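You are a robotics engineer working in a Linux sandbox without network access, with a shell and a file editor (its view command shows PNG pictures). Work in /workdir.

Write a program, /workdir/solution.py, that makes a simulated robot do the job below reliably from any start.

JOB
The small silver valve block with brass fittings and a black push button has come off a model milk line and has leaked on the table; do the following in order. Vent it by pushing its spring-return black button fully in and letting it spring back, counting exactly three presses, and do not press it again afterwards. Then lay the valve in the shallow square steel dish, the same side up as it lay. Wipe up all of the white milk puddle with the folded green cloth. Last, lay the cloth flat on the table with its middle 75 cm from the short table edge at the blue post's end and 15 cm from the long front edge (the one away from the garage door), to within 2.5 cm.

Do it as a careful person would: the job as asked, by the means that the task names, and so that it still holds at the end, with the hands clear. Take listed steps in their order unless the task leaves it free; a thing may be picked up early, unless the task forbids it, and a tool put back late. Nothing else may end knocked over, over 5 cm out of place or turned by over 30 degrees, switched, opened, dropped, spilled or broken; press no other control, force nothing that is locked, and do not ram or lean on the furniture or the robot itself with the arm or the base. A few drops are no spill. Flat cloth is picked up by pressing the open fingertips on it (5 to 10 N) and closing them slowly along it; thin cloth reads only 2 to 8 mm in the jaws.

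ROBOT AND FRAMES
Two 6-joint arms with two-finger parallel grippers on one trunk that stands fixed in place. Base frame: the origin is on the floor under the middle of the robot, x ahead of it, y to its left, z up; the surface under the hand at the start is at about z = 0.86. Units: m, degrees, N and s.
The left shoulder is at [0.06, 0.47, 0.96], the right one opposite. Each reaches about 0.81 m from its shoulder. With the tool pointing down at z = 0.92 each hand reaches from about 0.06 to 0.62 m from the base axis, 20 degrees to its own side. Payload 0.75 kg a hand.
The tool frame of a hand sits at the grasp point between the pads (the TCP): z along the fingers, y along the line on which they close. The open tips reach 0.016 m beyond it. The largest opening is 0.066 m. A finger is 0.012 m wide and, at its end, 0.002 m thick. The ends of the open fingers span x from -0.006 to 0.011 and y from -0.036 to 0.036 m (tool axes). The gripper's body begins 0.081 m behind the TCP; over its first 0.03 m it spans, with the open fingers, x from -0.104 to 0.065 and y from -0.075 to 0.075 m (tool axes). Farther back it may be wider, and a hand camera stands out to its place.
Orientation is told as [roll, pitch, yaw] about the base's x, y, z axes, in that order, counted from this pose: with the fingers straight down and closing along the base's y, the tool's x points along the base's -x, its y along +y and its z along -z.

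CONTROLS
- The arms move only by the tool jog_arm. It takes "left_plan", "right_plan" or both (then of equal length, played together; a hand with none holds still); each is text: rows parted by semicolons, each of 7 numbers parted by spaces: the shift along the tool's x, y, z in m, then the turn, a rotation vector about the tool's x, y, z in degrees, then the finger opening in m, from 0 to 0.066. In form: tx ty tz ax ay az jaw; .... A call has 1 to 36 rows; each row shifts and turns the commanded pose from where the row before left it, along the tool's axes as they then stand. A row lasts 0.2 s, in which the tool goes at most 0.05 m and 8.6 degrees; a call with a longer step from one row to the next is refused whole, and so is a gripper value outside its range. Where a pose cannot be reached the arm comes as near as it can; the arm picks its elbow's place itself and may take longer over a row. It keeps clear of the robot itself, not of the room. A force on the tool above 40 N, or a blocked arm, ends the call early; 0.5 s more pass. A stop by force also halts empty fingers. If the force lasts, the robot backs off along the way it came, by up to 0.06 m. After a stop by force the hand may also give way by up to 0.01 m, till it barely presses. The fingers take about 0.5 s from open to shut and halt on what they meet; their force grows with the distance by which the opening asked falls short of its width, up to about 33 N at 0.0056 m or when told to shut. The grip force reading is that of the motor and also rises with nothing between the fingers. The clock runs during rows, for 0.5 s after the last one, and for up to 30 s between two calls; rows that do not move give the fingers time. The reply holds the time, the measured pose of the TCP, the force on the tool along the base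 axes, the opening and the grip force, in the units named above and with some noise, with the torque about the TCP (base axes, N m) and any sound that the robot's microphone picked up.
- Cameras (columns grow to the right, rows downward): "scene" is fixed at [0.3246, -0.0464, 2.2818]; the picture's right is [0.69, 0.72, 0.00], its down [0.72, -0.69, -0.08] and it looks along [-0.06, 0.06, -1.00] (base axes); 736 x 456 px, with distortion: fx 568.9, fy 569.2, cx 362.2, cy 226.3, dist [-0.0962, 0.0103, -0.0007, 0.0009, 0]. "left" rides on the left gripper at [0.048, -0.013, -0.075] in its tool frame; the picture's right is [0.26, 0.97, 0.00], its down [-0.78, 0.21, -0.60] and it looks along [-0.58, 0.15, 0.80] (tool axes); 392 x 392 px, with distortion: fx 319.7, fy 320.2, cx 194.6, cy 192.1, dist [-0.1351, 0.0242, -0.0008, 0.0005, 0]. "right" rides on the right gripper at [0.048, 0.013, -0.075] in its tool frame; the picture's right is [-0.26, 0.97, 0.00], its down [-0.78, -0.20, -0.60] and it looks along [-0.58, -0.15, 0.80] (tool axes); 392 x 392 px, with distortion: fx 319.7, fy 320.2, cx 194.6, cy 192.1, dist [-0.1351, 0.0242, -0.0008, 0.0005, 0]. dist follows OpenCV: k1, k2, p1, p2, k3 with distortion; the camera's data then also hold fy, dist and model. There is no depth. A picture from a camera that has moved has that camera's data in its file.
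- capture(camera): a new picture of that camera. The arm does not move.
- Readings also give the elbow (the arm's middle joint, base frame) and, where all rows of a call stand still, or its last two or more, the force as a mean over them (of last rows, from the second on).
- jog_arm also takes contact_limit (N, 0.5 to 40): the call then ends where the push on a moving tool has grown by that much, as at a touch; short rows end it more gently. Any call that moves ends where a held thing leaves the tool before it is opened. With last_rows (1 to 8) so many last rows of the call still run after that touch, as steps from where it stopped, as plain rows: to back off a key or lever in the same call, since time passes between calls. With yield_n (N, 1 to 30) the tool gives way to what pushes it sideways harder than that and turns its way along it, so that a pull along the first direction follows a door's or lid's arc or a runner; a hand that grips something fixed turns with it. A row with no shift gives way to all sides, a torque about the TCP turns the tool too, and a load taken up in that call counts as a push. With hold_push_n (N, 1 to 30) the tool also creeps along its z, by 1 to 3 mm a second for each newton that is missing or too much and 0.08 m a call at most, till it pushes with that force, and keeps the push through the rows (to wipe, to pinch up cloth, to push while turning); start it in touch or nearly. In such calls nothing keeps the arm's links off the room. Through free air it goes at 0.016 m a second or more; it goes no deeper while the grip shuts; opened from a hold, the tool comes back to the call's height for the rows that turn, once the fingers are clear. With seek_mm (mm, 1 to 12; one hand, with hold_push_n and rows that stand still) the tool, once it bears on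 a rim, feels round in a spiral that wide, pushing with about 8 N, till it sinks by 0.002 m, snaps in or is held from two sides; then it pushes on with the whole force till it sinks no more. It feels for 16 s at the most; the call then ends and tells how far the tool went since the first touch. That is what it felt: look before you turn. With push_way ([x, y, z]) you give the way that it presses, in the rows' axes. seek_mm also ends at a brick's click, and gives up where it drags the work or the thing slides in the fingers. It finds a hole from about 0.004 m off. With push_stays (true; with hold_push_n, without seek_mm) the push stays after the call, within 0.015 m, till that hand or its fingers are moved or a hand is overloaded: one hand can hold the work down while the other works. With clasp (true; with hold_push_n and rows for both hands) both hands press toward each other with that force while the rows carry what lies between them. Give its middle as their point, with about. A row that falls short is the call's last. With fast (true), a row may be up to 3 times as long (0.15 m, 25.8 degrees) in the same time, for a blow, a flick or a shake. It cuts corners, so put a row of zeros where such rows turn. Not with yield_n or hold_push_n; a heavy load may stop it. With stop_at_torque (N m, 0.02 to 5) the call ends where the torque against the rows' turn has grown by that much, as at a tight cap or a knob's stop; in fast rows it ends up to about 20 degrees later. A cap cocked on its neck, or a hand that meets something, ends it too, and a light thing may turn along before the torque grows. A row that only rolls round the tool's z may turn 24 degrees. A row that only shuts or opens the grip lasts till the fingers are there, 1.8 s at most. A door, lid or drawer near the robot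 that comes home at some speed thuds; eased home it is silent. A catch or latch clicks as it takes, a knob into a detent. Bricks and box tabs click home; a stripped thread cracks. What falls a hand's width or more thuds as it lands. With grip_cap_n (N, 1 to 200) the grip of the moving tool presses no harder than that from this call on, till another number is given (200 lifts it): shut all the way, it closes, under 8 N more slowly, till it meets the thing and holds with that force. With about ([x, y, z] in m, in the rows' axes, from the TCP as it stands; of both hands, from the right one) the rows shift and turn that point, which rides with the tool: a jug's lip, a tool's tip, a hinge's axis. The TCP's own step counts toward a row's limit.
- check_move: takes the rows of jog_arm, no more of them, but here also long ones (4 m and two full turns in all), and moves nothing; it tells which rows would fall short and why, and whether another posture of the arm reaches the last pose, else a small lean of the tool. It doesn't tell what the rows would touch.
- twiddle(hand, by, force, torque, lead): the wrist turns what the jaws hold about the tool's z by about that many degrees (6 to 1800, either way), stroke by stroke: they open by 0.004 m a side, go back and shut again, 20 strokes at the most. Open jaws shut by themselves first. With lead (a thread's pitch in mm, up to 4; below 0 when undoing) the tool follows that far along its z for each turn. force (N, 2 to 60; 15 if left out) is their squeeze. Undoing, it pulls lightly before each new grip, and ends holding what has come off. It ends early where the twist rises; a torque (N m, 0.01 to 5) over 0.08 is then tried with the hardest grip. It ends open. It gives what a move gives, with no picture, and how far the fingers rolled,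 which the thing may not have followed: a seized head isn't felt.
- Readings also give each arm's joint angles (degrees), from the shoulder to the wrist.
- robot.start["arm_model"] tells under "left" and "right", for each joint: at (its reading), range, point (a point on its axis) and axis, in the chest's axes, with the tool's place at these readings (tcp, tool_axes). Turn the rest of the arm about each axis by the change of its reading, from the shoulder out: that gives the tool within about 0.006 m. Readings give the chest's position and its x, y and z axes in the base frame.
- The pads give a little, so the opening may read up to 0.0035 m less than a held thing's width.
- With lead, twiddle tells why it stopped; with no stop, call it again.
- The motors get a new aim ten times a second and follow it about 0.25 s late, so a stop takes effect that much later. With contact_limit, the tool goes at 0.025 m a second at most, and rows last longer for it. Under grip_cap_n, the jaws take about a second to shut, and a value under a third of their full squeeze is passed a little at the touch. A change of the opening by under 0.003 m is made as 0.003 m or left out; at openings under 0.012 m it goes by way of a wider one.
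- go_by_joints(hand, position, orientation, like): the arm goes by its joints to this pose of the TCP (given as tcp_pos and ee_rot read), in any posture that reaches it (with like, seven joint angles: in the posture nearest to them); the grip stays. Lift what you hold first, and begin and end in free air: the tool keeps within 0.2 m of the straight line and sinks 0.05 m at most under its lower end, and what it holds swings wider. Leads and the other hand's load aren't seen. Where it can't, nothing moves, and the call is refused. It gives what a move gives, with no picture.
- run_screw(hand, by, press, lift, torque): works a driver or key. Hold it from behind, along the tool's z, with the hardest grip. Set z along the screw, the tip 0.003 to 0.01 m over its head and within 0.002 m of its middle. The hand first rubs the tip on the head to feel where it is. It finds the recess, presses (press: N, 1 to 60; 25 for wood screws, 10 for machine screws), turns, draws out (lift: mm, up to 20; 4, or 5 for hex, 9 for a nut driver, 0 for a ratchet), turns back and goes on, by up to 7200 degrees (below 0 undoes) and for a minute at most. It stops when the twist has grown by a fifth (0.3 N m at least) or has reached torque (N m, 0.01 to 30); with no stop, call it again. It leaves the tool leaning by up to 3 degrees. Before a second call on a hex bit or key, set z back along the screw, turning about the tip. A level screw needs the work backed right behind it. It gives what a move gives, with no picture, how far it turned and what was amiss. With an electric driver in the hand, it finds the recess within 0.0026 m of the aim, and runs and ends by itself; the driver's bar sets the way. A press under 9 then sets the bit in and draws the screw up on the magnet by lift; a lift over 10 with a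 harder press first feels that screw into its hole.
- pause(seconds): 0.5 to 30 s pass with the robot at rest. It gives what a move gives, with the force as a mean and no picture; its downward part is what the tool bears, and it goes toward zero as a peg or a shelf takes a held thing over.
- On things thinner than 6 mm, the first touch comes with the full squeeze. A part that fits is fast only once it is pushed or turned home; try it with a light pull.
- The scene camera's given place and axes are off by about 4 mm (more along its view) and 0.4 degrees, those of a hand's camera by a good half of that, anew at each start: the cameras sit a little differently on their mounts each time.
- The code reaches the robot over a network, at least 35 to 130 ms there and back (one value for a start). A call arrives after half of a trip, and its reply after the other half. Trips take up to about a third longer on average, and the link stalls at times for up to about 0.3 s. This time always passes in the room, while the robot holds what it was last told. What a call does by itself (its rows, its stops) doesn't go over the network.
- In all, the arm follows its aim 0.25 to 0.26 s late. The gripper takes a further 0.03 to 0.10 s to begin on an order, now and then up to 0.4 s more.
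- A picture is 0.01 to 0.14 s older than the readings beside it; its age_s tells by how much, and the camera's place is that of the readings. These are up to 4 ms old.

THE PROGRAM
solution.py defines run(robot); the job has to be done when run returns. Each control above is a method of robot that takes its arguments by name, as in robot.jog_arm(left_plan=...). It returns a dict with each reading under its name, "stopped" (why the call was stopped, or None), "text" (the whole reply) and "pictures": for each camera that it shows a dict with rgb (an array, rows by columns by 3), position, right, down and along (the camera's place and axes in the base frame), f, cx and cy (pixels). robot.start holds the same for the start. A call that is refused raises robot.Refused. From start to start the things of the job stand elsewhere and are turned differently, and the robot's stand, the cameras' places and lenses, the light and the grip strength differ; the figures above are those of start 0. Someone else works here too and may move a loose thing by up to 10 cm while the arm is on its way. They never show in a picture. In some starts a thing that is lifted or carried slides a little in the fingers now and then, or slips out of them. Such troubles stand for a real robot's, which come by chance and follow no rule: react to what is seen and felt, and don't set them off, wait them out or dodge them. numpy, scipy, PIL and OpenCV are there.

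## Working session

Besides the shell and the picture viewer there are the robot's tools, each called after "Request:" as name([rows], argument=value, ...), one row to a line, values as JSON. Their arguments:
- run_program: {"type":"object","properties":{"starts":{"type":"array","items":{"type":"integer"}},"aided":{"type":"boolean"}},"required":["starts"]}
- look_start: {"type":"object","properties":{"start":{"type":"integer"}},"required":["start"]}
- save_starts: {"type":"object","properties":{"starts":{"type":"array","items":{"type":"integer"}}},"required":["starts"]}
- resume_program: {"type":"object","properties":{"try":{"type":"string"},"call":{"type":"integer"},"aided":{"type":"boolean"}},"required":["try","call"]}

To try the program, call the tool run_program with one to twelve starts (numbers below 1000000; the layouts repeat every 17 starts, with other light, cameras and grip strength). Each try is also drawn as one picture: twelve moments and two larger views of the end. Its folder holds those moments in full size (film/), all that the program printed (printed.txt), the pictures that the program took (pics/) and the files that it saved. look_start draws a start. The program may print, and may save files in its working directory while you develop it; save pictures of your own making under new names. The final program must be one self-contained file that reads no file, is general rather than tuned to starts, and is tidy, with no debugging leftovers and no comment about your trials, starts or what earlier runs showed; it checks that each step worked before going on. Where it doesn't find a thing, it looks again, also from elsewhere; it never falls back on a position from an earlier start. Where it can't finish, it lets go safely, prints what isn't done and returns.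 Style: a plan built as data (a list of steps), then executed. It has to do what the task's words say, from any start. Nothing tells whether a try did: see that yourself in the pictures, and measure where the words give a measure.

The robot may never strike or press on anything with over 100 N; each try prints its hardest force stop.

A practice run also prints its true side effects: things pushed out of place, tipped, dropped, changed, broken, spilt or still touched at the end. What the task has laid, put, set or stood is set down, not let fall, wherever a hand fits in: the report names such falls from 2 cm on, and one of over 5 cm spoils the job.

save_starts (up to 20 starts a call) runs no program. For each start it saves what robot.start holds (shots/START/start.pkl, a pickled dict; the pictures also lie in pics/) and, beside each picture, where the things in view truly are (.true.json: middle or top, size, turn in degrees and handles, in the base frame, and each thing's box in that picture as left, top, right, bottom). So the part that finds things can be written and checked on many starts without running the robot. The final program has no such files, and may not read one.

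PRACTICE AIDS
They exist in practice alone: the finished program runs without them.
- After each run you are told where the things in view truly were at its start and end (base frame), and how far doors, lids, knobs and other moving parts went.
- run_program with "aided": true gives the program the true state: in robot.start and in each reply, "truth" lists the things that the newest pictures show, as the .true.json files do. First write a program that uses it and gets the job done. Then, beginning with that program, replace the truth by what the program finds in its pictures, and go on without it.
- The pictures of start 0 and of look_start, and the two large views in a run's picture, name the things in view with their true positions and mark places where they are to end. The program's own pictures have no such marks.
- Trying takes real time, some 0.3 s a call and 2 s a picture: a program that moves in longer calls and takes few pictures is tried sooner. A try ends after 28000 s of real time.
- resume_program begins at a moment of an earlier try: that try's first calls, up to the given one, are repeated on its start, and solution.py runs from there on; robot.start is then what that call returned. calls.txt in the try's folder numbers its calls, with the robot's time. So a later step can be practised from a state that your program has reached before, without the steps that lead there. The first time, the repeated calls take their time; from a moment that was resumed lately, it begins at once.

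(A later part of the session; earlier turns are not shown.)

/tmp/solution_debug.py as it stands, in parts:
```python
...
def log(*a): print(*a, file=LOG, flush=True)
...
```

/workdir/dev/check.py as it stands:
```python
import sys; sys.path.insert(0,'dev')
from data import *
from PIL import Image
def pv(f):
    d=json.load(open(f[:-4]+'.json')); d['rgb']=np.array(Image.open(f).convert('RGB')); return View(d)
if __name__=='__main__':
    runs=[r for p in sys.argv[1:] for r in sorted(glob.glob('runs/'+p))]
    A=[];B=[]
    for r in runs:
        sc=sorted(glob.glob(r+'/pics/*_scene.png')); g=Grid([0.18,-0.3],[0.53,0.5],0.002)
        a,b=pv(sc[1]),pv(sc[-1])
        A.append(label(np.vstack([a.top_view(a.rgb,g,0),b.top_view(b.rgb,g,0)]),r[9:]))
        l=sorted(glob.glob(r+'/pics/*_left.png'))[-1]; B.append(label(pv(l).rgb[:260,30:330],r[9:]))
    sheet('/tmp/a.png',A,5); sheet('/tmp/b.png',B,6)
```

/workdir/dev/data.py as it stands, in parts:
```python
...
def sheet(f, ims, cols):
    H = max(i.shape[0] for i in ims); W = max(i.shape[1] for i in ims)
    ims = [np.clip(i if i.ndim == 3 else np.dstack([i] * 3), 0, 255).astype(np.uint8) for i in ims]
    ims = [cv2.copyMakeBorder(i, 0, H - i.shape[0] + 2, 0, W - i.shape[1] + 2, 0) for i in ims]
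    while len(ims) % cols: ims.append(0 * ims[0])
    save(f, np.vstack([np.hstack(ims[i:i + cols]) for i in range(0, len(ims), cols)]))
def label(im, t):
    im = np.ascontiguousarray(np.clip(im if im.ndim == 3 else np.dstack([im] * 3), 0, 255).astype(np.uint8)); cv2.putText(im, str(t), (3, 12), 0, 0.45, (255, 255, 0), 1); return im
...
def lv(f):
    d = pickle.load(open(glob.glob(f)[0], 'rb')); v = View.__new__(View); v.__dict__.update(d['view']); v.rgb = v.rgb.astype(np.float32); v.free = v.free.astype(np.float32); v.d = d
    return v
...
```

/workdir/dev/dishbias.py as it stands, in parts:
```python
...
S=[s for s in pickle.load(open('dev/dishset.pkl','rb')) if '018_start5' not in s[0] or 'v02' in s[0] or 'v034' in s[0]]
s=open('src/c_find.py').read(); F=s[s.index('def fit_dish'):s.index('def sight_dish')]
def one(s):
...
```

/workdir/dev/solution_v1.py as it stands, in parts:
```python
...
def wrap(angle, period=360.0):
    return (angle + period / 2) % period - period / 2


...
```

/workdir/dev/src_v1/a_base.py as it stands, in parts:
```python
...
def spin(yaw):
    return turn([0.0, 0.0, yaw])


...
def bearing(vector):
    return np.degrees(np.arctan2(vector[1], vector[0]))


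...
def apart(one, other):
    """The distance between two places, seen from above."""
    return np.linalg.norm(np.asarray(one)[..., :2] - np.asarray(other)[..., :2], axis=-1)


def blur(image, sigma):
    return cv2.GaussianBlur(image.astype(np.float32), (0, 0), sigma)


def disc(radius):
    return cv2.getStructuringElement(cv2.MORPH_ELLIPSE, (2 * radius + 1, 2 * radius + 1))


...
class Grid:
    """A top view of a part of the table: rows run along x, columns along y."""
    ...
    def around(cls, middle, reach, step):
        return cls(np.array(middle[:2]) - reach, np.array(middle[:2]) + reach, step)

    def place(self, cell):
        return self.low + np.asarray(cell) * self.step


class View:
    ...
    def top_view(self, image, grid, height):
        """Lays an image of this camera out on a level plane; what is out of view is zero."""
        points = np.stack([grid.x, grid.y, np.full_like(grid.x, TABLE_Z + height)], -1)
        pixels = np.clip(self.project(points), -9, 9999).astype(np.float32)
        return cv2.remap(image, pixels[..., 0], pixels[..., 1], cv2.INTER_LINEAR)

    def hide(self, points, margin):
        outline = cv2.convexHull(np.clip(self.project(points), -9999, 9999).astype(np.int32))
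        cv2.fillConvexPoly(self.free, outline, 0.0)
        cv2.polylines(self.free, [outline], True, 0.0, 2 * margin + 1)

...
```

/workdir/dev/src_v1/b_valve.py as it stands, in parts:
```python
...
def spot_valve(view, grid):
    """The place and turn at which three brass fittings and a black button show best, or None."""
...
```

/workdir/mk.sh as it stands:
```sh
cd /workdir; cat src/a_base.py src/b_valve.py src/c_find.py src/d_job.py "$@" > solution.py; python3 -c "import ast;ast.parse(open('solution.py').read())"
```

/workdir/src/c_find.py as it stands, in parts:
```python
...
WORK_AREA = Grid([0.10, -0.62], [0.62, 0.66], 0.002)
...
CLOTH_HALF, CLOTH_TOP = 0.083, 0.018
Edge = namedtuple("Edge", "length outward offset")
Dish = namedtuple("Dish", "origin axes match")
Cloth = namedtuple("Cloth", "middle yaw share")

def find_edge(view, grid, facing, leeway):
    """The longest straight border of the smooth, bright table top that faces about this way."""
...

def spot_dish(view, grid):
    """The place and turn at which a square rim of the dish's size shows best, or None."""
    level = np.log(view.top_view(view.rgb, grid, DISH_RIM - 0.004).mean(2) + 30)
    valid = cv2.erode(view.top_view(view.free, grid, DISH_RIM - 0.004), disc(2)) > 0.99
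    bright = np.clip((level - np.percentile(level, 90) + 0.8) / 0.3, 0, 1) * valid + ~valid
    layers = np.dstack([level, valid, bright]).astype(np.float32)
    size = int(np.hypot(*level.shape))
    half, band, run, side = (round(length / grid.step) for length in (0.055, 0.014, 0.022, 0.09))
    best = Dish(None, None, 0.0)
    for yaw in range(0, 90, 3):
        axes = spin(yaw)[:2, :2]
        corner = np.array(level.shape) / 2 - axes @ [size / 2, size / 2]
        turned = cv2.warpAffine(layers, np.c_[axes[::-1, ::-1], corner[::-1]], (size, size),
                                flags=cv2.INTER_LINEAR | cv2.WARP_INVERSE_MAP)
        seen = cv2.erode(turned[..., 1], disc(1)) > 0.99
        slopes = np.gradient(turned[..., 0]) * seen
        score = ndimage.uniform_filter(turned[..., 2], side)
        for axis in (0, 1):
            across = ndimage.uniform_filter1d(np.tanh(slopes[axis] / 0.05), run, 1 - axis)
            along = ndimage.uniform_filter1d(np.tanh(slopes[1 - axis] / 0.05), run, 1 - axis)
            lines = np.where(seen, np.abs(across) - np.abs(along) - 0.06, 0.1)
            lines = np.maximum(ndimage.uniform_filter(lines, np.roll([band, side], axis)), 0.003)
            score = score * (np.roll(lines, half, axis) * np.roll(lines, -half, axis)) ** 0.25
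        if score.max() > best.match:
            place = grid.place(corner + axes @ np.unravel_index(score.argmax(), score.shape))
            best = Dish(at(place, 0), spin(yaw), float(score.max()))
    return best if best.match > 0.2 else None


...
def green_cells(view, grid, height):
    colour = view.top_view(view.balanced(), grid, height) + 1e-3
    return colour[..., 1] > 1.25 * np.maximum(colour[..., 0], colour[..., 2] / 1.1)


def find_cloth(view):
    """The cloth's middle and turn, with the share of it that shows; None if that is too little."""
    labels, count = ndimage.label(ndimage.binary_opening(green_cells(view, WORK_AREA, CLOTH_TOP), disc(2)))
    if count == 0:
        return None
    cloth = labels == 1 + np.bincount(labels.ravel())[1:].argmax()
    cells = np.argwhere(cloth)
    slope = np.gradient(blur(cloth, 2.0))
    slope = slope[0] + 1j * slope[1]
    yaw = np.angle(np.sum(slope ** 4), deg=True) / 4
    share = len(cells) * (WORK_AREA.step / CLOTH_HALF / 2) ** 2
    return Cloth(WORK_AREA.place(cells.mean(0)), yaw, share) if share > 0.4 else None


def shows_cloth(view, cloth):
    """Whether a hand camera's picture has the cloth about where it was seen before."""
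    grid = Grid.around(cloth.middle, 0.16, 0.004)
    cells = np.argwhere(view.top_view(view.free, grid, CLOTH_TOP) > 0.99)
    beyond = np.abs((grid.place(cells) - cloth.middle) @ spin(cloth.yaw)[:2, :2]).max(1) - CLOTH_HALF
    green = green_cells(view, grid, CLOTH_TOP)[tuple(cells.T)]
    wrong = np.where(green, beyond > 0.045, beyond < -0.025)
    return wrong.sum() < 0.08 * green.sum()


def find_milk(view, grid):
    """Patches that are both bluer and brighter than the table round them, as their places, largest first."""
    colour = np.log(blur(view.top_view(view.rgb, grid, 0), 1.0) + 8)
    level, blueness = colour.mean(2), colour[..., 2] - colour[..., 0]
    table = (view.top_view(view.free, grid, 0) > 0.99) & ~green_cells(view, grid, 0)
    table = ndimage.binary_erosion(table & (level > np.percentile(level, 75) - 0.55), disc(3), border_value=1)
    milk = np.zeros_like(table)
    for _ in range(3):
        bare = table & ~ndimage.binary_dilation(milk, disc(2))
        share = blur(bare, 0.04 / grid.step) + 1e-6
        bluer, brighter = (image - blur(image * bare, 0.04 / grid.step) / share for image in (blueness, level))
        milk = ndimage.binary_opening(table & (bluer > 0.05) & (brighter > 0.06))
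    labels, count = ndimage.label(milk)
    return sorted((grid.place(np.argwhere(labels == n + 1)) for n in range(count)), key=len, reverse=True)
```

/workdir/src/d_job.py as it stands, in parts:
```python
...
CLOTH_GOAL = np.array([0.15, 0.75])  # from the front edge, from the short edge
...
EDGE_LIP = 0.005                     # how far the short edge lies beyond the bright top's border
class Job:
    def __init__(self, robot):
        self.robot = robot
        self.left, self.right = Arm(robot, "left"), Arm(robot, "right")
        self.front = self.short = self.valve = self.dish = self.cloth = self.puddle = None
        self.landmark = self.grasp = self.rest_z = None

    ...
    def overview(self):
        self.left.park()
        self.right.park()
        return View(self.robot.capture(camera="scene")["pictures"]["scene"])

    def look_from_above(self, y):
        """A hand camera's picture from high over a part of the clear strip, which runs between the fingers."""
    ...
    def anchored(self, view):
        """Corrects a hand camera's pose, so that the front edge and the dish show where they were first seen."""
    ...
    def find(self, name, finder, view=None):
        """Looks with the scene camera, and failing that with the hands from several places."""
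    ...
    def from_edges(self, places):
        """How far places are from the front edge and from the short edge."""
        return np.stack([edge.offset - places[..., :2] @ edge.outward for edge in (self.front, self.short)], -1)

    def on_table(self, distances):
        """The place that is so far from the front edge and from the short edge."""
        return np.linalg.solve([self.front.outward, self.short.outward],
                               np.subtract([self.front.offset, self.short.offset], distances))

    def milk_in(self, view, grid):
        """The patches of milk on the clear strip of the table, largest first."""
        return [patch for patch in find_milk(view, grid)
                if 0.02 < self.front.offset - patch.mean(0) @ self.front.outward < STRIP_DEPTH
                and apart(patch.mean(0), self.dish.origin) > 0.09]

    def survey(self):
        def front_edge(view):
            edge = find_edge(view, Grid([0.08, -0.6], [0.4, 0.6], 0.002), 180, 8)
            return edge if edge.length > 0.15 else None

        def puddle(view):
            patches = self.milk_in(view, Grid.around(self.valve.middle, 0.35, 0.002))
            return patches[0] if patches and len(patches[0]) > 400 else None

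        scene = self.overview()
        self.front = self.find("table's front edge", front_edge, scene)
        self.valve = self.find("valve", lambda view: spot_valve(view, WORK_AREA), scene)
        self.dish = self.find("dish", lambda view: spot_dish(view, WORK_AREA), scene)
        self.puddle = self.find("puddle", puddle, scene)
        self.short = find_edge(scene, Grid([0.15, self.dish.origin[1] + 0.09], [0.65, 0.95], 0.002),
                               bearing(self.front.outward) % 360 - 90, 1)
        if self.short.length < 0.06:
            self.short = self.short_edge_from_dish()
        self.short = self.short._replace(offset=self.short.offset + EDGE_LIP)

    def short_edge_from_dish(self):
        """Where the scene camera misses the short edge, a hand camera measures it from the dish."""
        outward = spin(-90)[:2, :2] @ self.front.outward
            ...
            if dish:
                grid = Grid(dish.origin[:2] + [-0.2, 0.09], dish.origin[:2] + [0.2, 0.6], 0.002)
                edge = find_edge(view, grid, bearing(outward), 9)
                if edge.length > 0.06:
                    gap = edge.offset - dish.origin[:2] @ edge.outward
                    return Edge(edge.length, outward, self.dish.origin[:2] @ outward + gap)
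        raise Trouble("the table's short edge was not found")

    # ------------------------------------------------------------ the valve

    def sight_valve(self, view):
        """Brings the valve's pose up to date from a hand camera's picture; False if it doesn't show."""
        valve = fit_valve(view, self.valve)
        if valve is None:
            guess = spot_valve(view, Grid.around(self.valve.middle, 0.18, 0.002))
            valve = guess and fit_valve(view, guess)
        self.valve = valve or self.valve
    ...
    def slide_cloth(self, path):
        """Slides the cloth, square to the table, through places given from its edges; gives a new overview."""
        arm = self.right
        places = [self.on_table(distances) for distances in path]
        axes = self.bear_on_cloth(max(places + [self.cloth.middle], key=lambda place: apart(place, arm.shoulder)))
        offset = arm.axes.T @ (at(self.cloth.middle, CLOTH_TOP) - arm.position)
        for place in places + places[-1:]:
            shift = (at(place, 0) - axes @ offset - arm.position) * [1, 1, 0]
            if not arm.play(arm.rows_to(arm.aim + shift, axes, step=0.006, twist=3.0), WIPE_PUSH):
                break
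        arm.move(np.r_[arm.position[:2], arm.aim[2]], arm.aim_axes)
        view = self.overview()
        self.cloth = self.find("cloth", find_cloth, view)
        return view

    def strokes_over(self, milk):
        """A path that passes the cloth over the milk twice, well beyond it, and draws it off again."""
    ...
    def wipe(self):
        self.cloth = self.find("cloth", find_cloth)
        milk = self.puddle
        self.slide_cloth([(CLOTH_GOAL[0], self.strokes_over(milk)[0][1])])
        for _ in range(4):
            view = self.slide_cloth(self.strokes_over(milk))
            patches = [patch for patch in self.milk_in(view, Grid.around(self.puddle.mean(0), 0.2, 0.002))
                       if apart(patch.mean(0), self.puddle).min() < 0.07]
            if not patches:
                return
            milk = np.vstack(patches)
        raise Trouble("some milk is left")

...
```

Request:
run_program(starts=[129,63,0,1,3,4,6,7,8,9], aided=true)

```text
start 129: the program ran to its end; ended at 79 s after 36 calls; force stops 0; side effects: folded cloth was laid on the spill, not wiped over it; picture: runs/034_start129/film.png
truly, at the start (base frame, m): black valve button middle [0.323, 0.152, 0.876], slid to -0.0 (shut 0.0, open 0.004); push-button air valve middle [0.289, 0.165, 0.874], turned 77.0 degrees; folded cleaning cloth middle [0.401, -0.241, 0.87], turned 90.0 degrees; table front strip top [0.375, -0.12, 0.86], turned -90.0 degrees; square weighing dish middle [0.392, 0.393, 0.866], turned -48.0 degrees; steel spur gear middle [0.575, -0.255, 0.874], turned -90.0 degrees
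truly, at the end (base frame, m): weigh dish top [0.392, 0.393, 0.864], turned -48.0 degrees
truly, parts that move: black valve button slides from 0 (shut) to 4 (open) mm: -0 at the start, -0 to -0 on the way, -0 at the end; bearing inner ring turns from 0 (shut) to 360 (open) degrees: 0 at the start, 0 to 0 on the way, 0 at the end
Done: collect.
t 78.4 clicks 0

start 63: the program ran to its end; ended at 73 s after 33 calls; force stops 0; side effects: folded cloth was laid on the spill, not wiped over it; picture: runs/034_start63/film.png
truly, at the start (base frame, m): weigh dish top [0.315, 0.311, 0.864], turned 26.0 degrees; folded cleaning cloth middle [0.326, -0.266, 0.87], turned 171.0 degrees; table front strip top [0.325, -0.12, 0.86], turned -90.0 degrees; square weighing dish middle [0.315, 0.311, 0.866], turned 26.0 degrees; steel spur gear middle [0.525, -0.255, 0.874], turned -90.0 degrees; set-screw shaft collar middle [0.5, -0.33, 0.867], turned -90.0 degrees; scrubbing brush middle [0.615, -0.265, 0.877], turned -8.0 degrees; bearing inner ring middle [0.621, 0.313, 0.892], turned to 0.0 degrees (shut 0.0, open 360.0); push-type grease gun middle [0.622, -0.355, 0.879], turned 2.0 degrees; black pillow block bearing middle [0.623, 0.313, 0.893], turned -90.0 degrees
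truly, at the end (base frame, m): weigh dish top [0.315, 0.311, 0.864], turned 26.0 degrees
truly, parts that move: bearing inner ring turns from 0 (shut) to 360 (open) degrees: 0 at the start, 0 to 0 on the way, 0 at the end; black valve button slides from 0 (shut) to 4 (open) mm: -0 at the start, -0 to -0 on the way, -0 at the end
Done: collect.
t 72.9 clicks 0

start 0: the program ran to its end; ended at 78 s after 37 calls; force stops 0; side effects: folded cloth was laid on the spill, not wiped over it; picture: runs/034_start0/film.png
truly, at the start (base frame, m): black valve button middle [0.335, 0.151, 0.876], slid to -0.0 (shut 0.0, open 0.004); push-button air valve middle [0.299, 0.153, 0.874], turned 96.0 degrees; weigh dish top [0.375, 0.425, 0.864], turned -12.0 degrees; folded cleaning cloth middle [0.31, -0.215, 0.87], turned -33.0 degrees; table front strip top [0.325, -0.12, 0.86], turned -90.0 degrees; square weighing dish middle [0.375, 0.425, 0.866], turned -12.0 degrees; steel spur gear middle [0.525, -0.255, 0.874], turned -90.0 degrees; set-screw shaft collar middle [0.5, -0.33, 0.867], turned -90.0 degrees; bearing inner ring middle [0.621, 0.313, 0.892], turned to 0.0 degrees (shut 0.0, open 360.0); scrubbing brush middle [0.615, -0.265, 0.877], turned -8.0 degrees; black pillow block bearing middle [0.623, 0.313, 0.893], turned -90.0 degrees
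truly, at the end (base frame, m): black valve button middle [0.335, 0.151, 0.876], slid to -0.0 (shut 0.0, open 0.004); push-button air valve middle [0.299, 0.153, 0.874], turned 96.0 degrees; weigh dish top [0.375, 0.425, 0.864], turned -12.0 degrees; folded cleaning cloth middle [0.31, -0.215, 0.87], turned -33.0 degrees; table front strip top [0.325, -0.12, 0.86], turned -90.0 degrees
truly, parts that move: black valve button slides from 0 (shut) to 4 (open) mm: -0 at the start, -0 to -0 on the way, -0 at the end; bearing inner ring turns from 0 (shut) to 360 (open) degrees: 0 at the start, 0 to 0 on the way, 0 at the end
Done: collect.
t 78.1 clicks 0

start 1: the program ran to its end; ended at 80 s after 37 calls; force stops 0; side effects: folded cloth was laid on the spill, not wiped over it; picture: runs/034_start1/film.png
truly, at the start (base frame, m): black valve button middle [0.325, 0.094, 0.876], slid to -0.0 (shut 0.0, open 0.004); push-button air valve middle [0.291, 0.106, 0.874], turned 79.0 degrees; weigh dish top [0.245, 0.276, 0.864], turned 5.0 degrees; folded cleaning cloth middle [0.317, -0.261, 0.87], turned -78.0 degrees; table front strip top [0.325, -0.17, 0.86], turned -90.0 degrees; square weighing dish middle [0.245, 0.276, 0.866], turned 5.0 degrees; bearing inner ring middle [0.621, 0.263, 0.892], turned to 0.0 degrees (shut 0.0, open 360.0); black pillow block bearing middle [0.623, 0.263, 0.893], turned -90.0 degrees; dark v-belt sheave middle [0.604, 0.402, 0.872], turned -90.0 degrees; steel spur gear middle [0.525, -0.305, 0.874], turned -90.0 degrees; set-screw shaft collar middle [0.5, -0.38, 0.867], turned -90.0 degrees; polished stepped shaft middle [0.672, 0.377, 0.873], turned -90.0 degrees; scrubbing brush middle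 [0.615, -0.315, 0.877], turned -8.0 degrees; split coupling cover middle [0.61, 0.526, 0.892], turned -90.0 degrees; corroded stub shaft middle [0.765, 0.189, 0.874], turned -90.0 degrees
truly, at the end (base frame, m): black valve button middle [0.325, 0.094, 0.876], slid to -0.0 (shut 0.0, open 0.004); push-button air valve middle [0.291, 0.106, 0.874], turned 79.0 degrees; weigh dish top [0.245, 0.276, 0.864], turned 5.0 degrees; folded cleaning cloth middle [0.317, -0.261, 0.87], turned -78.0 degrees; table front strip top [0.325, -0.17, 0.86], turned -90.0 degrees
truly, parts that move: black valve button slides from 0 (shut) to 4 (open) mm: -0 at the start, -0 to -0 on the way, -0 at the end; bearing inner ring turns from 0 (shut) to 360 (open) degrees: 0 at the start, 0 to 0 on the way, 0 at the end
Done: collect.
t 79.7 clicks 0

start 3: the program ran to its end; ended at 76 s after 36 calls; force stops 0; side effects: folded cloth was laid on the spill, not wiped over it; picture: runs/034_start3/film.png
truly, at the start (base frame, m): black valve button middle [0.235, 0.04, 0.876], slid to -0.0 (shut 0.0, open 0.004); push-button air valve middle [0.249, 0.073, 0.874], turned -15.0 degrees; weigh dish top [0.4, 0.301, 0.864], turned -176.0 degrees; folded cleaning cloth middle [0.342, -0.203, 0.87], turned -125.0 degrees; table front strip top [0.325, -0.17, 0.86], turned -90.0 degrees; square weighing dish middle [0.4, 0.301, 0.866], turned -176.0 degrees; bearing inner ring middle [0.621, 0.263, 0.892], turned to 0.0 degrees (shut 0.0, open 360.0); steel spur gear middle [0.525, -0.305, 0.874], turned -90.0 degrees; black pillow block bearing middle [0.623, 0.263, 0.893], turned -90.0 degrees; set-screw shaft collar middle [0.5, -0.38, 0.867],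 turned -90.0 degrees; scrubbing brush middle [0.615, -0.315, 0.877], turned -8.0 degrees; dark v-belt sheave middle [0.604, 0.402, 0.872], turned -90.0 degrees
truly, at the end (base frame, m): black valve button middle [0.235, 0.04, 0.876], slid to -0.0 (shut 0.0, open 0.004); push-button air valve middle [0.249, 0.073, 0.874], turned -15.0 degrees; weigh dish top [0.4, 0.301, 0.864], turned -176.0 degrees; folded cleaning cloth middle [0.342, -0.203, 0.87], turned -125.0 degrees; table front strip top [0.325, -0.17, 0.86], turned -90.0 degrees
truly, parts that move: black valve button slides from 0 (shut) to 4 (open) mm: -0 at the start, -0 to -0 on the way, -0 at the end; bearing inner ring turns from 0 (shut) to 360 (open) degrees: 0 at the start, 0 to 0 on the way, 0 at the end
Done: collect.
t 76.2 clicks 0

start 4: the program ran to its end; ended at 77 s after 36 calls; force stops 0; side effects: folded cloth was laid on the spill, not wiped over it; picture: runs/034_start4/film.png
truly, at the start (base frame, m): black valve button middle [0.288, 0.068, 0.876], slid to -0.0 (shut 0.0, open 0.004); push-button air valve middle [0.305, 0.1, 0.874], turned -20.0 degrees; weigh dish top [0.321, 0.321, 0.864], turned 174.0 degrees; folded cleaning cloth middle [0.321, -0.264, 0.87], turned 110.0 degrees; table front strip top [0.325, -0.22, 0.86], turned -90.0 degrees; square weighing dish middle [0.321, 0.321, 0.866], turned 174.0 degrees; steel spur gear middle [0.525, -0.355, 0.874], turned -90.0 degrees; set-screw shaft collar middle [0.5, -0.43, 0.867], turned -90.0 degrees; scrubbing brush middle [0.615, -0.365, 0.877], turned -8.0 degrees; bearing inner ring middle [0.621, 0.213, 0.892], turned to 0.0 degrees (shut 0.0, open 360.0); black pillow block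 bearing middle [0.623, 0.213, 0.893], turned -90.0 degrees
truly, at the end (base frame, m): black valve button middle [0.288, 0.068, 0.876], slid to -0.0 (shut 0.0, open 0.004); push-button air valve middle [0.305, 0.1, 0.874], turned -20.0 degrees; weigh dish top [0.321, 0.321, 0.864], turned 174.0 degrees; folded cleaning cloth middle [0.321, -0.264, 0.87], turned 110.0 degrees; table front strip top [0.325, -0.22, 0.86], turned -90.0 degrees; square weighing dish middle [0.321, 0.321, 0.866], turned 174.0 degrees
truly, parts that move: black valve button slides from 0 (shut) to 4 (open) mm: -0 at the start, -0 to -0 on the way, -0 at the end; bearing inner ring turns from 0 (shut) to 360 (open) degrees: 0 at the start, 0 to 0 on the way, 0 at the end
Done: collect.
t 76.6 clicks 0

start 6: the program ran to its end; ended at 76 s after 35 calls; force stops 0; side effects: folded cloth was laid on the spill, not wiped over it; picture: runs/034_start6/film.png
truly, at the start (base frame, m): black valve button middle [0.44, 0.101, 0.876], slid to -0.0 (shut 0.0, open 0.004); push-button air valve middle [0.434, 0.065, 0.874], turned 178.0 degrees; weigh dish top [0.347, 0.23, 0.864], turned -72.0 degrees; folded cleaning cloth middle [0.349, -0.326, 0.87], turned -77.0 degrees; table front strip top [0.375, -0.22, 0.86], turned -90.0 degrees; square weighing dish middle [0.347, 0.23, 0.866], turned -72.0 degrees; steel spur gear middle [0.575, -0.355, 0.874], turned -90.0 degrees; set-screw shaft collar middle [0.55, -0.43, 0.867], turned -90.0 degrees; scrubbing brush middle [0.665, -0.365, 0.877], turned -8.0 degrees
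truly, at the end (base frame, m): black valve button middle [0.44, 0.101, 0.876], slid to -0.0 (shut 0.0, open 0.004); push-button air valve middle [0.434, 0.065, 0.874], turned 178.0 degrees; weigh dish top [0.347, 0.23, 0.864], turned -72.0 degrees; folded cleaning cloth middle [0.349, -0.326, 0.87], turned -77.0 degrees; table front strip top [0.375, -0.22, 0.86], turned -90.0 degrees
truly, parts that move: black valve button slides from 0 (shut) to 4 (open) mm: -0 at the start, -0 to -0 on the way, -0 at the end
Done: collect.
t 76.3 clicks 0

start 7: the program ran to its end; ended at 74 s after 35 calls; force stops 0; side effects: folded cloth was laid on the spill, not wiped over it; picture: runs/034_start7/film.png
truly, at the start (base frame, m): black valve button middle [0.267, -0.009, 0.876], slid to -0.0 (shut 0.0, open 0.004); push-button air valve middle [0.259, 0.026, 0.874], turned 20.0 degrees; weigh dish top [0.366, 0.203, 0.864], turned -46.0 degrees; folded cleaning cloth middle [0.348, -0.308, 0.87], turned -167.0 degrees; table front strip top [0.325, -0.22, 0.86], turned -90.0 degrees; square weighing dish middle [0.366, 0.203, 0.866], turned -46.0 degrees; steel spur gear middle [0.525, -0.355, 0.874], turned -90.0 degrees; set-screw shaft collar middle [0.5, -0.43, 0.867], turned -90.0 degrees; bearing inner ring middle [0.621, 0.213, 0.892], turned to 0.0 degrees (shut 0.0, open 360.0); black pillow block bearing middle [0.623, 0.213, 0.893], turned -90.0 degrees; scrubbing brush middle [0.615, -0.365, 0.877], turned -8.0 degrees; tin with rust-guard oil middle [0.515, -0.545, 0.882], turned -90.0 degrees; push-type grease gun middle [0.622, -0.455, 0.879], turned 2.0 degrees; dark v-belt sheave middle [0.604, 0.352, 0.872], turned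 -90.0 degrees; polished stepped shaft middle [0.672, 0.327, 0.873], turned -90.0 degrees
truly, at the end (base frame, m): black valve button middle [0.267, -0.009, 0.876], slid to -0.0 (shut 0.0, open 0.004); push-button air valve middle [0.259, 0.026, 0.874], turned 20.0 degrees; weigh dish top [0.366, 0.203, 0.864], turned -46.0 degrees; folded cleaning cloth middle [0.348, -0.308, 0.87], turned -167.0 degrees; table front strip top [0.325, -0.22, 0.86], turned -90.0 degrees
truly, parts that move: black valve button slides from 0 (shut) to 4 (open) mm: -0 at the start, -0 to -0 on the way, -0 at the end; bearing inner ring turns from 0 (shut) to 360 (open) degrees: 0 at the start, 0 to 0 on the way, 0 at the end
Done: collect.
t 74.2 clicks 0

start 8: the program ran to its end; ended at 76 s after 36 calls; force stops 0; side effects: folded cloth was laid on the spill, not wiped over it; picture: runs/034_start8/film.png
truly, at the start (base frame, m): black valve button middle [0.415, 0.174, 0.876], slid to -0.0 (shut 0.0, open 0.004); push-button air valve middle [0.401, 0.141, 0.874], turned 164.0 degrees; weigh dish top [0.401, 0.341, 0.864], turned 60.0 degrees; folded cleaning cloth middle [0.378, -0.241, 0.87], turned 18.0 degrees; table front strip top [0.375, -0.22, 0.86], turned -90.0 degrees; square weighing dish middle [0.401, 0.341, 0.866], turned 60.0 degrees; bearing inner ring middle [0.671, 0.213, 0.892], turned to 0.0 degrees (shut 0.0, open 360.0); black pillow block bearing middle [0.673, 0.213, 0.893], turned -90.0 degrees; steel spur gear middle [0.575, -0.355, 0.874], turned -90.0 degrees; dark v-belt sheave middle [0.654, 0.352, 0.872], turned -90.0 degrees; set-screw shaft collar middle [0.55, -0.43, 0.867], turned -90.0 degrees; polished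 stepped shaft middle [0.722, 0.327, 0.873], turned -90.0 degrees; split coupling cover middle [0.66, 0.476, 0.892], turned -90.0 degrees; scrubbing brush middle [0.665, -0.365, 0.877], turned -8.0 degrees
truly, at the end (base frame, m): black valve button middle [0.415, 0.174, 0.876], slid to -0.0 (shut 0.0, open 0.004); push-button air valve middle [0.401, 0.141, 0.874], turned 164.0 degrees; weigh dish top [0.401, 0.341, 0.864], turned 60.0 degrees; folded cleaning cloth middle [0.378, -0.241, 0.87], turned 18.0 degrees; table front strip top [0.375, -0.22, 0.86], turned -90.0 degrees
truly, parts that move: black valve button slides from 0 (shut) to 4 (open) mm: -0 at the start, -0 to -0 on the way, -0 at the end; bearing inner ring turns from 0 (shut) to 360 (open) degrees: 0 at the start, 0 to 0 on the way, 0 at the end
Done: collect.
t 75.9 clicks 0

start 9: the program ran to its end; ended at 74 s after 34 calls; force stops 0; side effects: folded cloth was laid on the spill, not wiped over it; picture: runs/034_start9/film.png
truly, at the start (base frame, m): black valve button middle [0.306, -0.004, 0.876], slid to -0.0 (shut 0.0, open 0.004); push-button air valve middle [0.271, 0.004, 0.874], turned 85.0 degrees; weigh dish top [0.412, 0.341, 0.864], turned 73.0 degrees; folded cleaning cloth middle [0.322, -0.22, 0.87], turned 50.0 degrees; table front strip top [0.325, -0.17, 0.86], turned -90.0 degrees; square weighing dish middle [0.412, 0.341, 0.866], turned 73.0 degrees; steel spur gear middle [0.525, -0.305, 0.874], turned -90.0 degrees; set-screw shaft collar middle [0.5, -0.38, 0.867], turned -90.0 degrees; bearing inner ring middle [0.621, 0.263, 0.892], turned to 0.0 degrees (shut 0.0, open 360.0); black pillow block bearing middle [0.623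, 0.263, 0.893], turned -90.0 degrees; scrubbing brush middle [0.615, -0.315, 0.877], turned -8.0 degrees; dark v-belt sheave middle [0.604, 0.402, 0.872], turned -90.0 degrees; push-type grease gun middle [0.622, -0.405, 0.879], turned 2.0 degrees; tin with rust-guard oil middle [0.515, -0.495, 0.882], turned -90.0 degrees; polished stepped shaft middle [0.672, 0.377, 0.873], turned -90.0 degrees
truly, at the end (base frame, m): black valve button middle [0.306, -0.004, 0.876], slid to -0.0 (shut 0.0, open 0.004); push-button air valve middle [0.271, 0.004, 0.874], turned 85.0 degrees; weigh dish top [0.412, 0.341, 0.864], turned 73.0 degrees; folded cleaning cloth middle [0.322, -0.22, 0.87], turned 50.0 degrees; table front strip top [0.325, -0.17, 0.86], turned -90.0 degrees
truly, parts that move: black valve button slides from 0 (shut) to 4 (open) mm: -0 at the start, -0 to -0 on the way, -0 at the end; bearing inner ring turns from 0 (shut) to 360 (open) degrees: 0 at the start, 0 to 0 on the way, 0 at the end
Done: collect.
t 74.1 clicks 0
```

```bash
cd /workdir && grep -h "TEXT\|STOPPED" runs/034_*/log.txt | cut -c1-160; cat > dev/vant.py <<'EOF'
import sys; sys.path.insert(0,'dev')
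from data import *
ims=[]
for r in sorted(glob.glob('runs/034_*')):
    for k in (1,2,4):
        v=lv(r+'/v%03d_*'%k); ims.append(label(cv2.resize(v.rgb,(190,190),interpolation=cv2.INTER_AREA),r[14:]+' %d'%k))
ims=[ims[i] for k in range(3) for i in range(k,30,3)]
sheet('/tmp/a.png',ims,10)
EOF
python3 dev/vant.py
```

```text
(no output)
```

View /tmp/a.png

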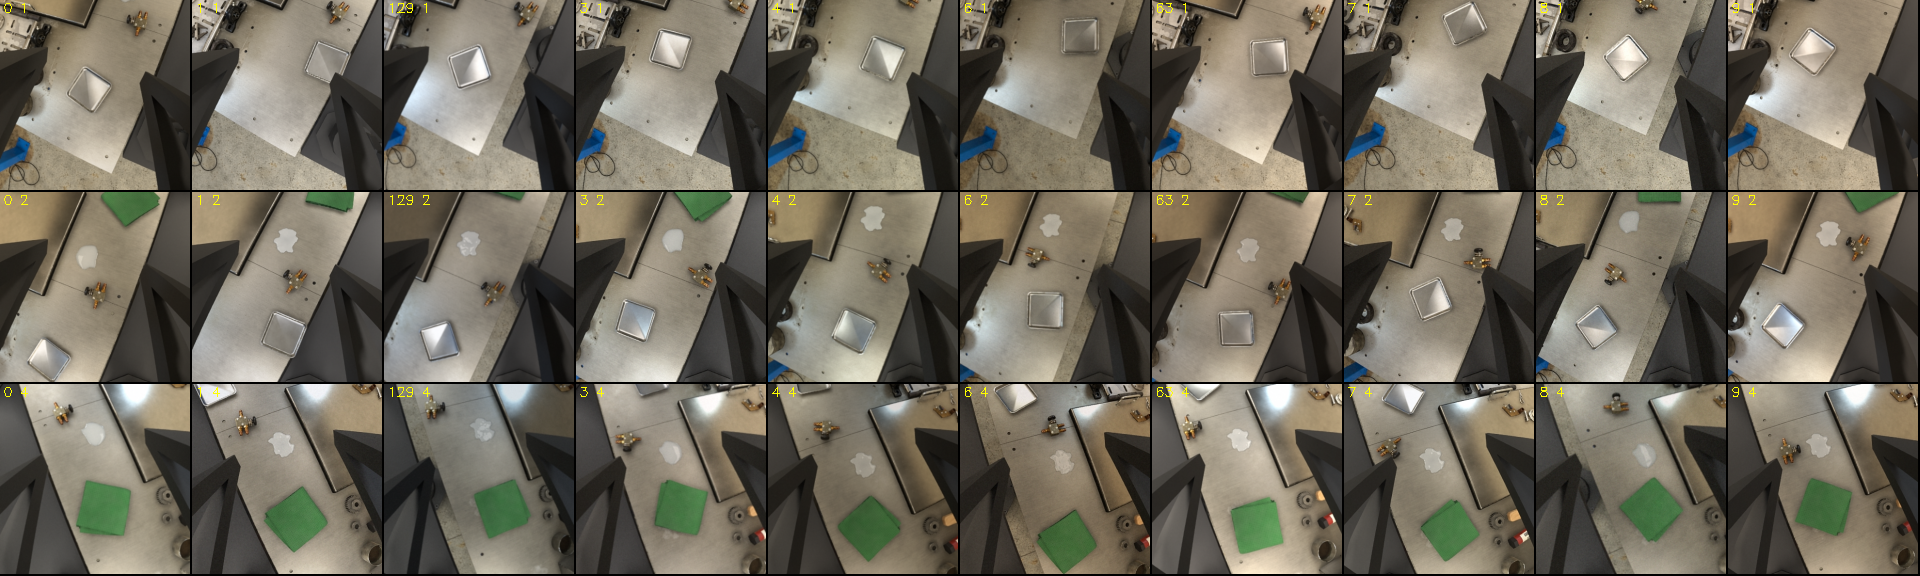

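```bash
cd /workdir && cat > dev/milk2.py <<'EOF'
import sys; sys.path.insert(0,'dev')
from check import *
def feats(v,grid):
    colour = np.log(blur(v.top_view(v.rgb, grid, 0), 1.0) + 8); b=colour[...,2]-colour[...,0]; l=colour.mean(2)
    for p in find_milk(v,grid):
        m=np.zeros(b.shape,bool); m[tuple(np.round((p-grid.low)/grid.step).astype(int).T)]=1
        inner=m&~ndimage.binary_erosion(m,disc(3)); outer=ndimage.binary_dilation(m,disc(4))&~ndimage.binary_dilation(m,disc(1))
        yield p, np.median(b[inner])-np.median(b[outer]), np.median(l[inner])-np.median(l[outer])
T=[];F=[]
for r in sorted(glob.glob('runs/034_*')):
    for k in range(7):
        v=lv(r+'/v%03d_*'%k); s=lv(r+'/v006_*').d['T']['table front strip']; s=np.array(s.get('top') or s['centre'])
        for p,c,l in feats(v,Grid([0.1,-0.4],[0.6,0.6],0.002)):
            m=p.mean(0)
            if not 0.02<m[0]-(s[0]-0.135)<0.275 or apart(m,lv(r+'/v006_*').d['T']['square weighing dish']['centre'])<0.1: continue
            true=apart(m,s[:2]+[0.06,0.16])<0.06
            (T if true else F).append((r[14:],k,len(p),round(c,3),round(l,3)))
print('true big', len([t for t in T if t[2]>400]), np.percentile([t[3] for t in T if t[2]>400],[0,10,50,100]), np.percentile([t[2] for t in T if t[2]>400],[0,10,50,100]))
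print('true small',[t for t in T if t[2]<=400])
print('false',len(F),sorted(F,key=lambda t:-t[2])[:12], sorted(F,key=lambda t:-t[3])[:8])
print([ (t[0],t[1],t[2]) for t in T if t[2]>400 and t[1] in (0,1,2)])
EOF
python3 dev/milk2.py | sed 's/np.float32//g'
```

```text
true big 40 [0.03   0.0589 0.0935 0.127 ] [ 493.  1132.1 1330.  1511. ]
true small [('1', 5, 25, (0.023), (0.179)), ('6', 5, 191, (0.014), (0.006)), ('6', 5, 31, (0.006), (0.022)), ('63', 5, 40, (0.031), (0.175)), ('9', 5, 72, (0.002), (0.129))]
false 20 [('6', 6, 5461, (0.076), (0.15)), ('6', 1, 3956, (0.053), (0.086)), ('8', 1, 1077, (0.019), (0.054)), ('8', 0, 361, (0.023), (0.064)), ('8', 1, 298, (0.021), (0.087)), ('6', 4, 244, (0.026), (0.096)), ('1', 1, 240, (0.0), (0.11)), ('8', 6, 223, (0.029), (0.111)), ('63', 1, 190, (0.0), (0.177)), ('6', 4, 126, (0.025), (0.113)), ('129', 1, 91, (0.015), (0.136)), ('129', 5, 40, (0.013), (0.052))] [('6', 3, 5, (0.142), (0.462)), ('6', 6, 5461, (0.076), (0.15)), ('6', 1, 3956, (0.053), (0.086)), ('8', 6, 223, (0.029), (0.111)), ('6', 4, 244, (0.026), (0.096)), ('1', 1, 33, (0.025), (0.194)), ('6', 4, 126, (0.025), (0.113)), ('8', 0, 361, (0.023), (0.064))]
[('0', 0, 1317), ('0', 2, 1335), ('1', 0, 1339), ('1', 2, 1352), ('129', 2, 1400), ('3', 0, 1332), ('3', 2, 1343), ('4', 0, 1379), ('4', 2, 1511), ('6', 0, 1332), ('6', 2, 1369), ('63', 2, 1284), ('7', 0, 1381), ('7', 2, 1316), ('8', 0, 1264), ('8', 2, 1304), ('9', 0, 1392), ('9', 2, 1466)]
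```

```bash
cd /workdir && python3 - <<'EOF'
s=open('dev/milk2.py').read()
s=s.replace("yield p, np.median(b[inner])-np.median(b[outer]), np.median(l[inner])-np.median(l[outer])",
"""br=m&~ndimage.binary_erosion(m); yield p, np.percentile(ndimage.morphological_gradient(b,5)[br],30), np.percentile(ndimage.morphological_gradient(l,5)[br],30)""")
s=s.replace("sorted(F,key=lambda t:-t[2])[:12], sorted(F,key=lambda t:-t[3])[:8]","sorted(F,key=lambda t:-t[3])[:8]").replace("print([ (t[0]","#")
open('dev/milk2.py','w').write(s)
EOF
python3 dev/milk2.py | sed 's/np.float32//g'
```

```text
true big 40 [0.011  0.0493 0.1025 0.139 ] [ 493.  1132.1 1330.  1511. ]
true small [('1', 5, 25, (0.023), (0.139)), ('6', 5, 191, (0.016), (0.032)), ('6', 5, 31, (0.021), (0.021)), ('63', 5, 40, (0.02), (0.126)), ('9', 5, 72, (0.01), (0.068))]
false 20 [('6', 3, 5, (0.179), (0.534)), ('4', 6, 5, (0.042), (0.068)), ('1', 1, 33, (0.027), (0.154)), ('6', 4, 244, (0.026), (0.078)), ('6', 6, 5461, (0.02), (0.044)), ('6', 1, 3956, (0.019), (0.035)), ('6', 4, 126, (0.018), (0.079)), ('7', 1, 20, (0.018), (0.03))]
```

```bash
cd /workdir && python3 - <<'EOF'
s=open('src/c_find.py').read()
a=s.index('def find_cloth'); b=s.index('def shows_cloth')
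s=s[:a]+'''def find_cloth(view):
    """The cloth's middle and turn, allowing for a part that is out of view; None if too little of it shows."""
    labels, count = ndimage.label(ndimage.binary_opening(green_cells(view, WORK_AREA, CLOTH_TOP), disc(2)))
    if count == 0:
        return None
    seen = labels == 1 + np.bincount(labels.ravel())[1:].argmax()
    hidden = view.top_view(view.free, WORK_AREA, CLOTH_TOP) < 0.99
    slope = np.gradient(blur(seen, 2.0)) * ~ndimage.binary_dilation(hidden, disc(4))
    yaw = np.angle(np.sum((slope[0] + 1j * slope[1]) ** 4), deg=True) / 4
    places, whole = np.dstack([WORK_AREA.x, WORK_AREA.y]), seen
    for _ in range(6):
        beside = np.abs((places - places[whole].mean(0)) @ spin(yaw)[:2, :2]).max(2)
        whole = seen | hidden & (beside < 0.95 * CLOTH_HALF)
    cells = (2 * CLOTH_HALF / WORK_AREA.step) ** 2
    return Cloth(places[whole].mean(0), yaw) if seen.sum() > 0.6 * cells and whole.sum() > 0.72 * cells else None


'''+s[b:]
s=s.replace('"middle yaw share"','"middle yaw"')
s=s.replace('''    """Patches that are both bluer and brighter than the table round them, as their places, largest first."""''',
'''    """Sharply bordered patches, bluer and brighter than the table round them, as their places, largest first."""''')
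s=s.replace('''    return sorted((grid.place(np.argwhere(labels == n + 1)) for n in range(count)), key=len, reverse=True)
''','''    borders, steps = labels * ~ndimage.binary_erosion(milk), ndimage.morphological_gradient(blueness, 5)
    sharp = [n for n in range(1, count + 1) if np.percentile(steps[borders == n], 30) > 0.033]
    return sorted((grid.place(np.argwhere(labels == n)) for n in sharp), key=len, reverse=True)
''')
open('src/c_find.py','w').write(s)

s=open('src/d_job.py').read()
a=s.index('    def survey'); b=s.index('    # ------------------------------------------------------------ the valve')
s=s[:a]+'''    def survey(self):
        def short_edge(view):
            grid = Grid([0.15, self.dish.origin[1] + 0.09], [0.65, 0.95], 0.002)
            edge = find_edge(view, grid, bearing(self.front.outward) - 90, 1 if view is scene else 4)
            if edge.length > 0.06:
                outward = spin(-90)[:2, :2] @ self.front.outward
                abreast = crossing(self.front, edge, [CLOTH_GOAL[0], -EDGE_LIP])
                return Edge(edge.length, outward, abreast @ outward)

        def puddle(view):
            patches = self.milk_in(view, Grid.around(self.valve.middle, 0.35, 0.002))
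            return patches[0] if patches and len(patches[0]) > 800 else None

        scene = self.overview()
        self.front = self.find("table's front edge", find_front_edge, scene)
        self.dish = self.landmark = self.find("dish", lambda view: spot_dish(view, WORK_AREA), scene)
        self.short = self.find("table's short edge", short_edge, scene)
        self.valve = self.find("valve", lambda view: spot_valve(view, WORK_AREA), scene)
        self.puddle = self.find("puddle", puddle, scene)
        self.scene_shows_milk = puddle(scene) is not None

'''+s[b:]
a=s.index('    def on_table'); b=s.index('    def milk_in')
s=s[:a]+s[b:]
s=s.replace("self.on_table(distances) for","crossing(self.front, self.short, distances) for")
s=s.replace("self.landmark = self.grasp = self.rest_z = None","self.landmark = self.scene_shows_milk = self.grasp = self.rest_z = None")
s=s.replace('''            view = self.slide_cloth(self.strokes_over(milk))
''','''            view = self.slide_cloth(self.strokes_over(milk))
            if not self.scene_shows_milk:
                view = self.look_from_above(self.puddle[:, 1].mean() + 0.1)
''')
open('src/d_job.py','w').write(s)
s=open('src/c_find.py').read()
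s=s.replace('''def spot_dish(''','''def crossing(one, other, distances):
    """The place that lies so far inside two edges."""
    return np.linalg.solve([one.outward, other.outward], np.subtract([one.offset, other.offset], distances))


def spot_dish(''',1)
open('src/c_find.py','w').write(s)
EOF
grep -n "on_table\|share" src/d_job.py src/c_find.py
cat > dev/blind.py <<'EOF'
import sys; sys.path.insert(0,'dev')
from check import *
from multiprocessing import Pool
YS=(0.45, 0.15, 0.07, -0.1, -0.35, 0.58)
def one(a):
    r,mode=a
    T=lv(r+'/v006_*').d['T']; s=T['table front strip']; s=np.array(s.get('top') or s['centre'])
    j=Job.__new__(Job); j.front=j.short=j.landmark=None; used=[]
    def ov():
        v=lv(r+'/v000_*')
        if mode=='blind': v.rgb[:]=90
        if mode=='noshort': v.hide(np.array([[x,y,0.86] for x in (0,0.9) for y in (s[1]+0.7,1.0)]),0)
        return v
    j.overview=ov
    def la(y): used.append(YS.index(y)+1); return j.anchored(lv(r+'/v%03d_*'%used[-1]))
    j.look_from_above=la
    try: j.survey()
    except Trouble as e: return r,mode,e,used
    true=lambda p: np.array([p[0]-(s[0]-0.135), s[1]+0.79-p[1]])
    out=[r[14:],mode,''.join(map(str,used)),'dish',((j.from_edges(j.dish.origin)-true(T['square weighing dish']['centre']))*1000).round(),'puddle',(j.from_edges(j.puddle.mean(0))*1000).round(),'cloth']
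    for y in YS[1:5]:
        c=find_cloth(la(y)); out.append(c and ((j.from_edges(c.middle)-true(T['folded cleaning cloth']['centre']))*1000).round())
    return out
if __name__=='__main__':
    for o in Pool(4).map(one,[(r,m) for m in sys.argv[1:] for r in sorted(glob.glob('runs/034_*'))]): print(*o)
EOF
python3 dev/blind.py blind scene
```

```text
src/c_find.py:158:        share = blur(bare, 0.04 / grid.step) + 1e-6
src/c_find.py:159:        bluer, brighter = (image - blur(image * bare, 0.04 / grid.step) / share for image in (blueness, level))
0 blind 111112 dish [1. 2.] puddle [191. 634.] cloth None [ -1. -28.] [ 3. 15.] [ 2. 24.]
1 blind 111112 dish [2. 1.] puddle [191. 635.] cloth None [ -2. -19.] [ 1. 15.] [ 5. 47.]
129 blind 111112 dish [3. 4.] puddle [193. 635.] cloth None [-1.  3.] [ -8. -28.] [ -4. -24.]
3 blind 1111212 dish [-2. -1.] puddle [194. 627.] cloth None [ 2. -9.] [ 2. 10.] [ 2. 10.]
4 blind 1111212 dish [ 3. -0.] puddle [200. 637.] cloth None [5. 4.] [  1. -21.] [  1. -25.]
6 blind 1111212 dish [-3. -7.] puddle [188. 621.] cloth None None [ -4. -13.] [ -0. -44.]
63 blind 111112 dish [-1. -4.] puddle [193. 624.] cloth None [  1. -18.] [  2. -31.] [ 2. -2.]
7 blind 1111212 dish [ -3. -10.] puddle [194. 617.] cloth None None [ -0. -19.] [  5. -34.]
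8 blind 1111212 dish [-2. -1.] puddle [189. 627.] cloth None [ -5. -17.] [ -1. -10.] [  0. -13.]
9 blind 1111212 dish [4. 3.] puddle [199. 640.] cloth None [ 4. 10.] [ -0. -20.] [  2. -20.]
0 scene  dish [ 5. -0.] puddle [194. 629.] cloth None [ -1. -30.] [ 3. -1.] [2. 9.]
1 scene  dish [ 8. -2.] puddle [197. 629.] cloth None [ -2. -20.] [ 4. 14.] [  5. -11.]
129 scene 111112 dish [3. 4.] puddle [193. 635.] cloth None [-1.  3.] [ -8. -28.] [ -4. -24.]
3 scene  dish [4. 4.] puddle [192. 635.] cloth None [ 1. -5.] [ 2. 17.] [ 2. 16.]
4 scene  dish [5. 4.] puddle [192. 634.] cloth None [5. 8.] [1. 2.] [ 1. -3.]
6 scene  dish [0. 3.] puddle [191. 633.] cloth None None [-3. -5.] [  0. -31.]
63 scene 111112 dish [-1. -4.] puddle [193. 624.] cloth None [  1. -18.] [  2. -31.] [ 2. -2.]
7 scene  dish [5. 4.] puddle [193. 637.] cloth None None [ 0. -5.] [ 5. -8.]
8 scene  dish [-0.  2.] puddle [188. 629.] cloth None [ -5. -14.] [-1.  1.] [ 0. -1.]
9 scene  dish [-1.  0.] puddle [193. 635.] cloth None [4. 6.] [-1.  1.] [ 2. -0.]
```

```bash
cd /workdir && cat > dev/regress.py <<'EOF'
import sys; sys.path.insert(0,'dev')
from check import *
import solution_v1 as O
from multiprocessing import Pool
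class Hand(Exception): pass
def sv(J,view):
    j=J.__new__(J); j.front=j.short=j.landmark=None; j.overview=lambda: view
    def la(*a): raise Hand()
    j.look_from_above=la
    try: j.survey()
    except Hand: return None
    return j
def one(r):
    sc=sorted(glob.glob(r+'/pics/*_scene.png'))
    o,n=sv(O.Job,pv(sc[1])),sv(Job,pv(sc[1]))
    if not(o and n): return r[5:],'hand',bool(o),bool(n)
    g=np.abs(o.on_table(CLOTH_GOAL)-crossing(n.front,n.short,CLOTH_GOAL)).max()*1000
    c=[(O.find_cloth(pv(f)),find_cloth(pv(f))) for f in sc[1:]]
    c=max(apart(a.middle,b.middle)*1000+abs(wrap(a.yaw-b.yaw,90)) if b else 999 for a,b in c)
    left=[len(p) for p in n.milk_in(pv(sc[-1]),Grid.around(n.puddle.mean(0),0.2,0.002))]
    if g>1.1 or c>0.5 or left or len(o.puddle)!=len(n.puddle): return r[5:],round(g,1),round(c,1),len(o.puddle),len(n.puddle),left
    return len(n.puddle)
if __name__=='__main__':
    print(Pool(4).map(one,[r for p in sys.argv[1:] for r in sorted(glob.glob('runs/'+p))]))
EOF
python3 dev/regress.py '020_*' '021_*' '029_*' '016_*' '017_*' | sed 's/np.float64//g'; python3 dev/blind.py noshort | cut -c1-60
```

```text
0 noshort 1 dish [6. 0.] puddle [194. 630.] cloth None [ -1.
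1 noshort 1 dish [-1. -1.] puddle [192. 628.] cloth None [ -
129 noshort 111112 dish [3. 4.] puddle [193. 635.] cloth Non
3 noshort 1 dish [ 4. -1.] puddle [192. 630.] cloth None [ 1
4 noshort 1 dish [ 5. -0.] puddle [192. 630.] cloth None [5.
6 noshort 1 dish [ 0. -6.] puddle [191. 624.] cloth None Non
63 noshort 111112 dish [-1. -4.] puddle [193. 624.] cloth No
7 noshort 1 dish [ 5. -5.] puddle [193. 628.] cloth None Non
8 noshort 1 dish [-0. -2.] puddle [188. 625.] cloth None [ -
9 noshort 1 dish [-1.  2.] puddle [193. 637.] cloth None [4.multiprocessing.pool.RemoteTraceback: 
"""
Traceback (most recent call last):
  File "/workdir/dev/regress.py", line 15, in one
    o,n=sv(O.Job,pv(sc[1])),sv(Job,pv(sc[1]))
        ~~^^^^^^^^^^^^^^^^^
  File "/workdir/dev/regress.py", line 10, in sv
    try: j.survey()
         ~~~~~~~~^^
  File "/workdir/dev/solution_v1.py", line 678, in survey
    self.front = self.find("table's front edge", front_edge, scene)
                 ~~~~~~~~~^^^^^^^^^^^^^^^^^^^^^^^^^^^^^^^^^^^^^^^^^
  File "/workdir/dev/solution_v1.py", line 646, in find
    for arm, y in ((self.left, 0.35), (self.left, 0.1), (self.right, -0.1), (self.right, -0.35)):
                    ^^^^^^^^^
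AttributeError: 'Job' object has no attribute 'left'
"""

The above exception was the direct cause of the following exception:

Traceback (most recent call last):
  File "/workdir/dev/regress.py", line 24, in <module>
    print(Pool(4).map(one,[r for p in sys.argv[1:] for r in sorted(glob.glob('runs/'+p))]))
          ~~~~~~~~~~~^^^^^^^^^^^^^^^^^^^^^^^^^^^^^^^^^^^^^^^^^^^^^^^^^^^^^^^^^^^^^^^^^^^^^
AttributeError: 'Job' object has no attribute 'left'
```

```bash
cd /workdir && sed -i 's/j.front=j.short=j.landmark=None/j.left=j.right=j.front=j.short=j.landmark=None/' dev/regress.py && python3 dev/regress.py '020_*' '021_*' '029_*' '016_*' '017_*' 2>&1 | tail -3 | sed 's/np.float64//g'
```

```text
[1311, 1298, 1361, ('020_start105', 'hand', False, False), 1359, 1222, 1367, 1332, 1295, 1338, 1312, 1281, 1355, 1319, 1299, 1333, 1319, 1262, 1352, 1384, ('029_start122', 'hand', False, False), 1329, 1318, 1341, 1316, 1251, 1380, ('029_start129', 'hand', False, False), 1175, 1365, 1250, 1292, 1322, 1249, 1312, ('017_start54', 'hand', False, False), 1298, 1292, 1377, ('017_start62', (1.3), (0.0), 1236, 1236, []), ('017_start63', 'hand', False, False)]
```

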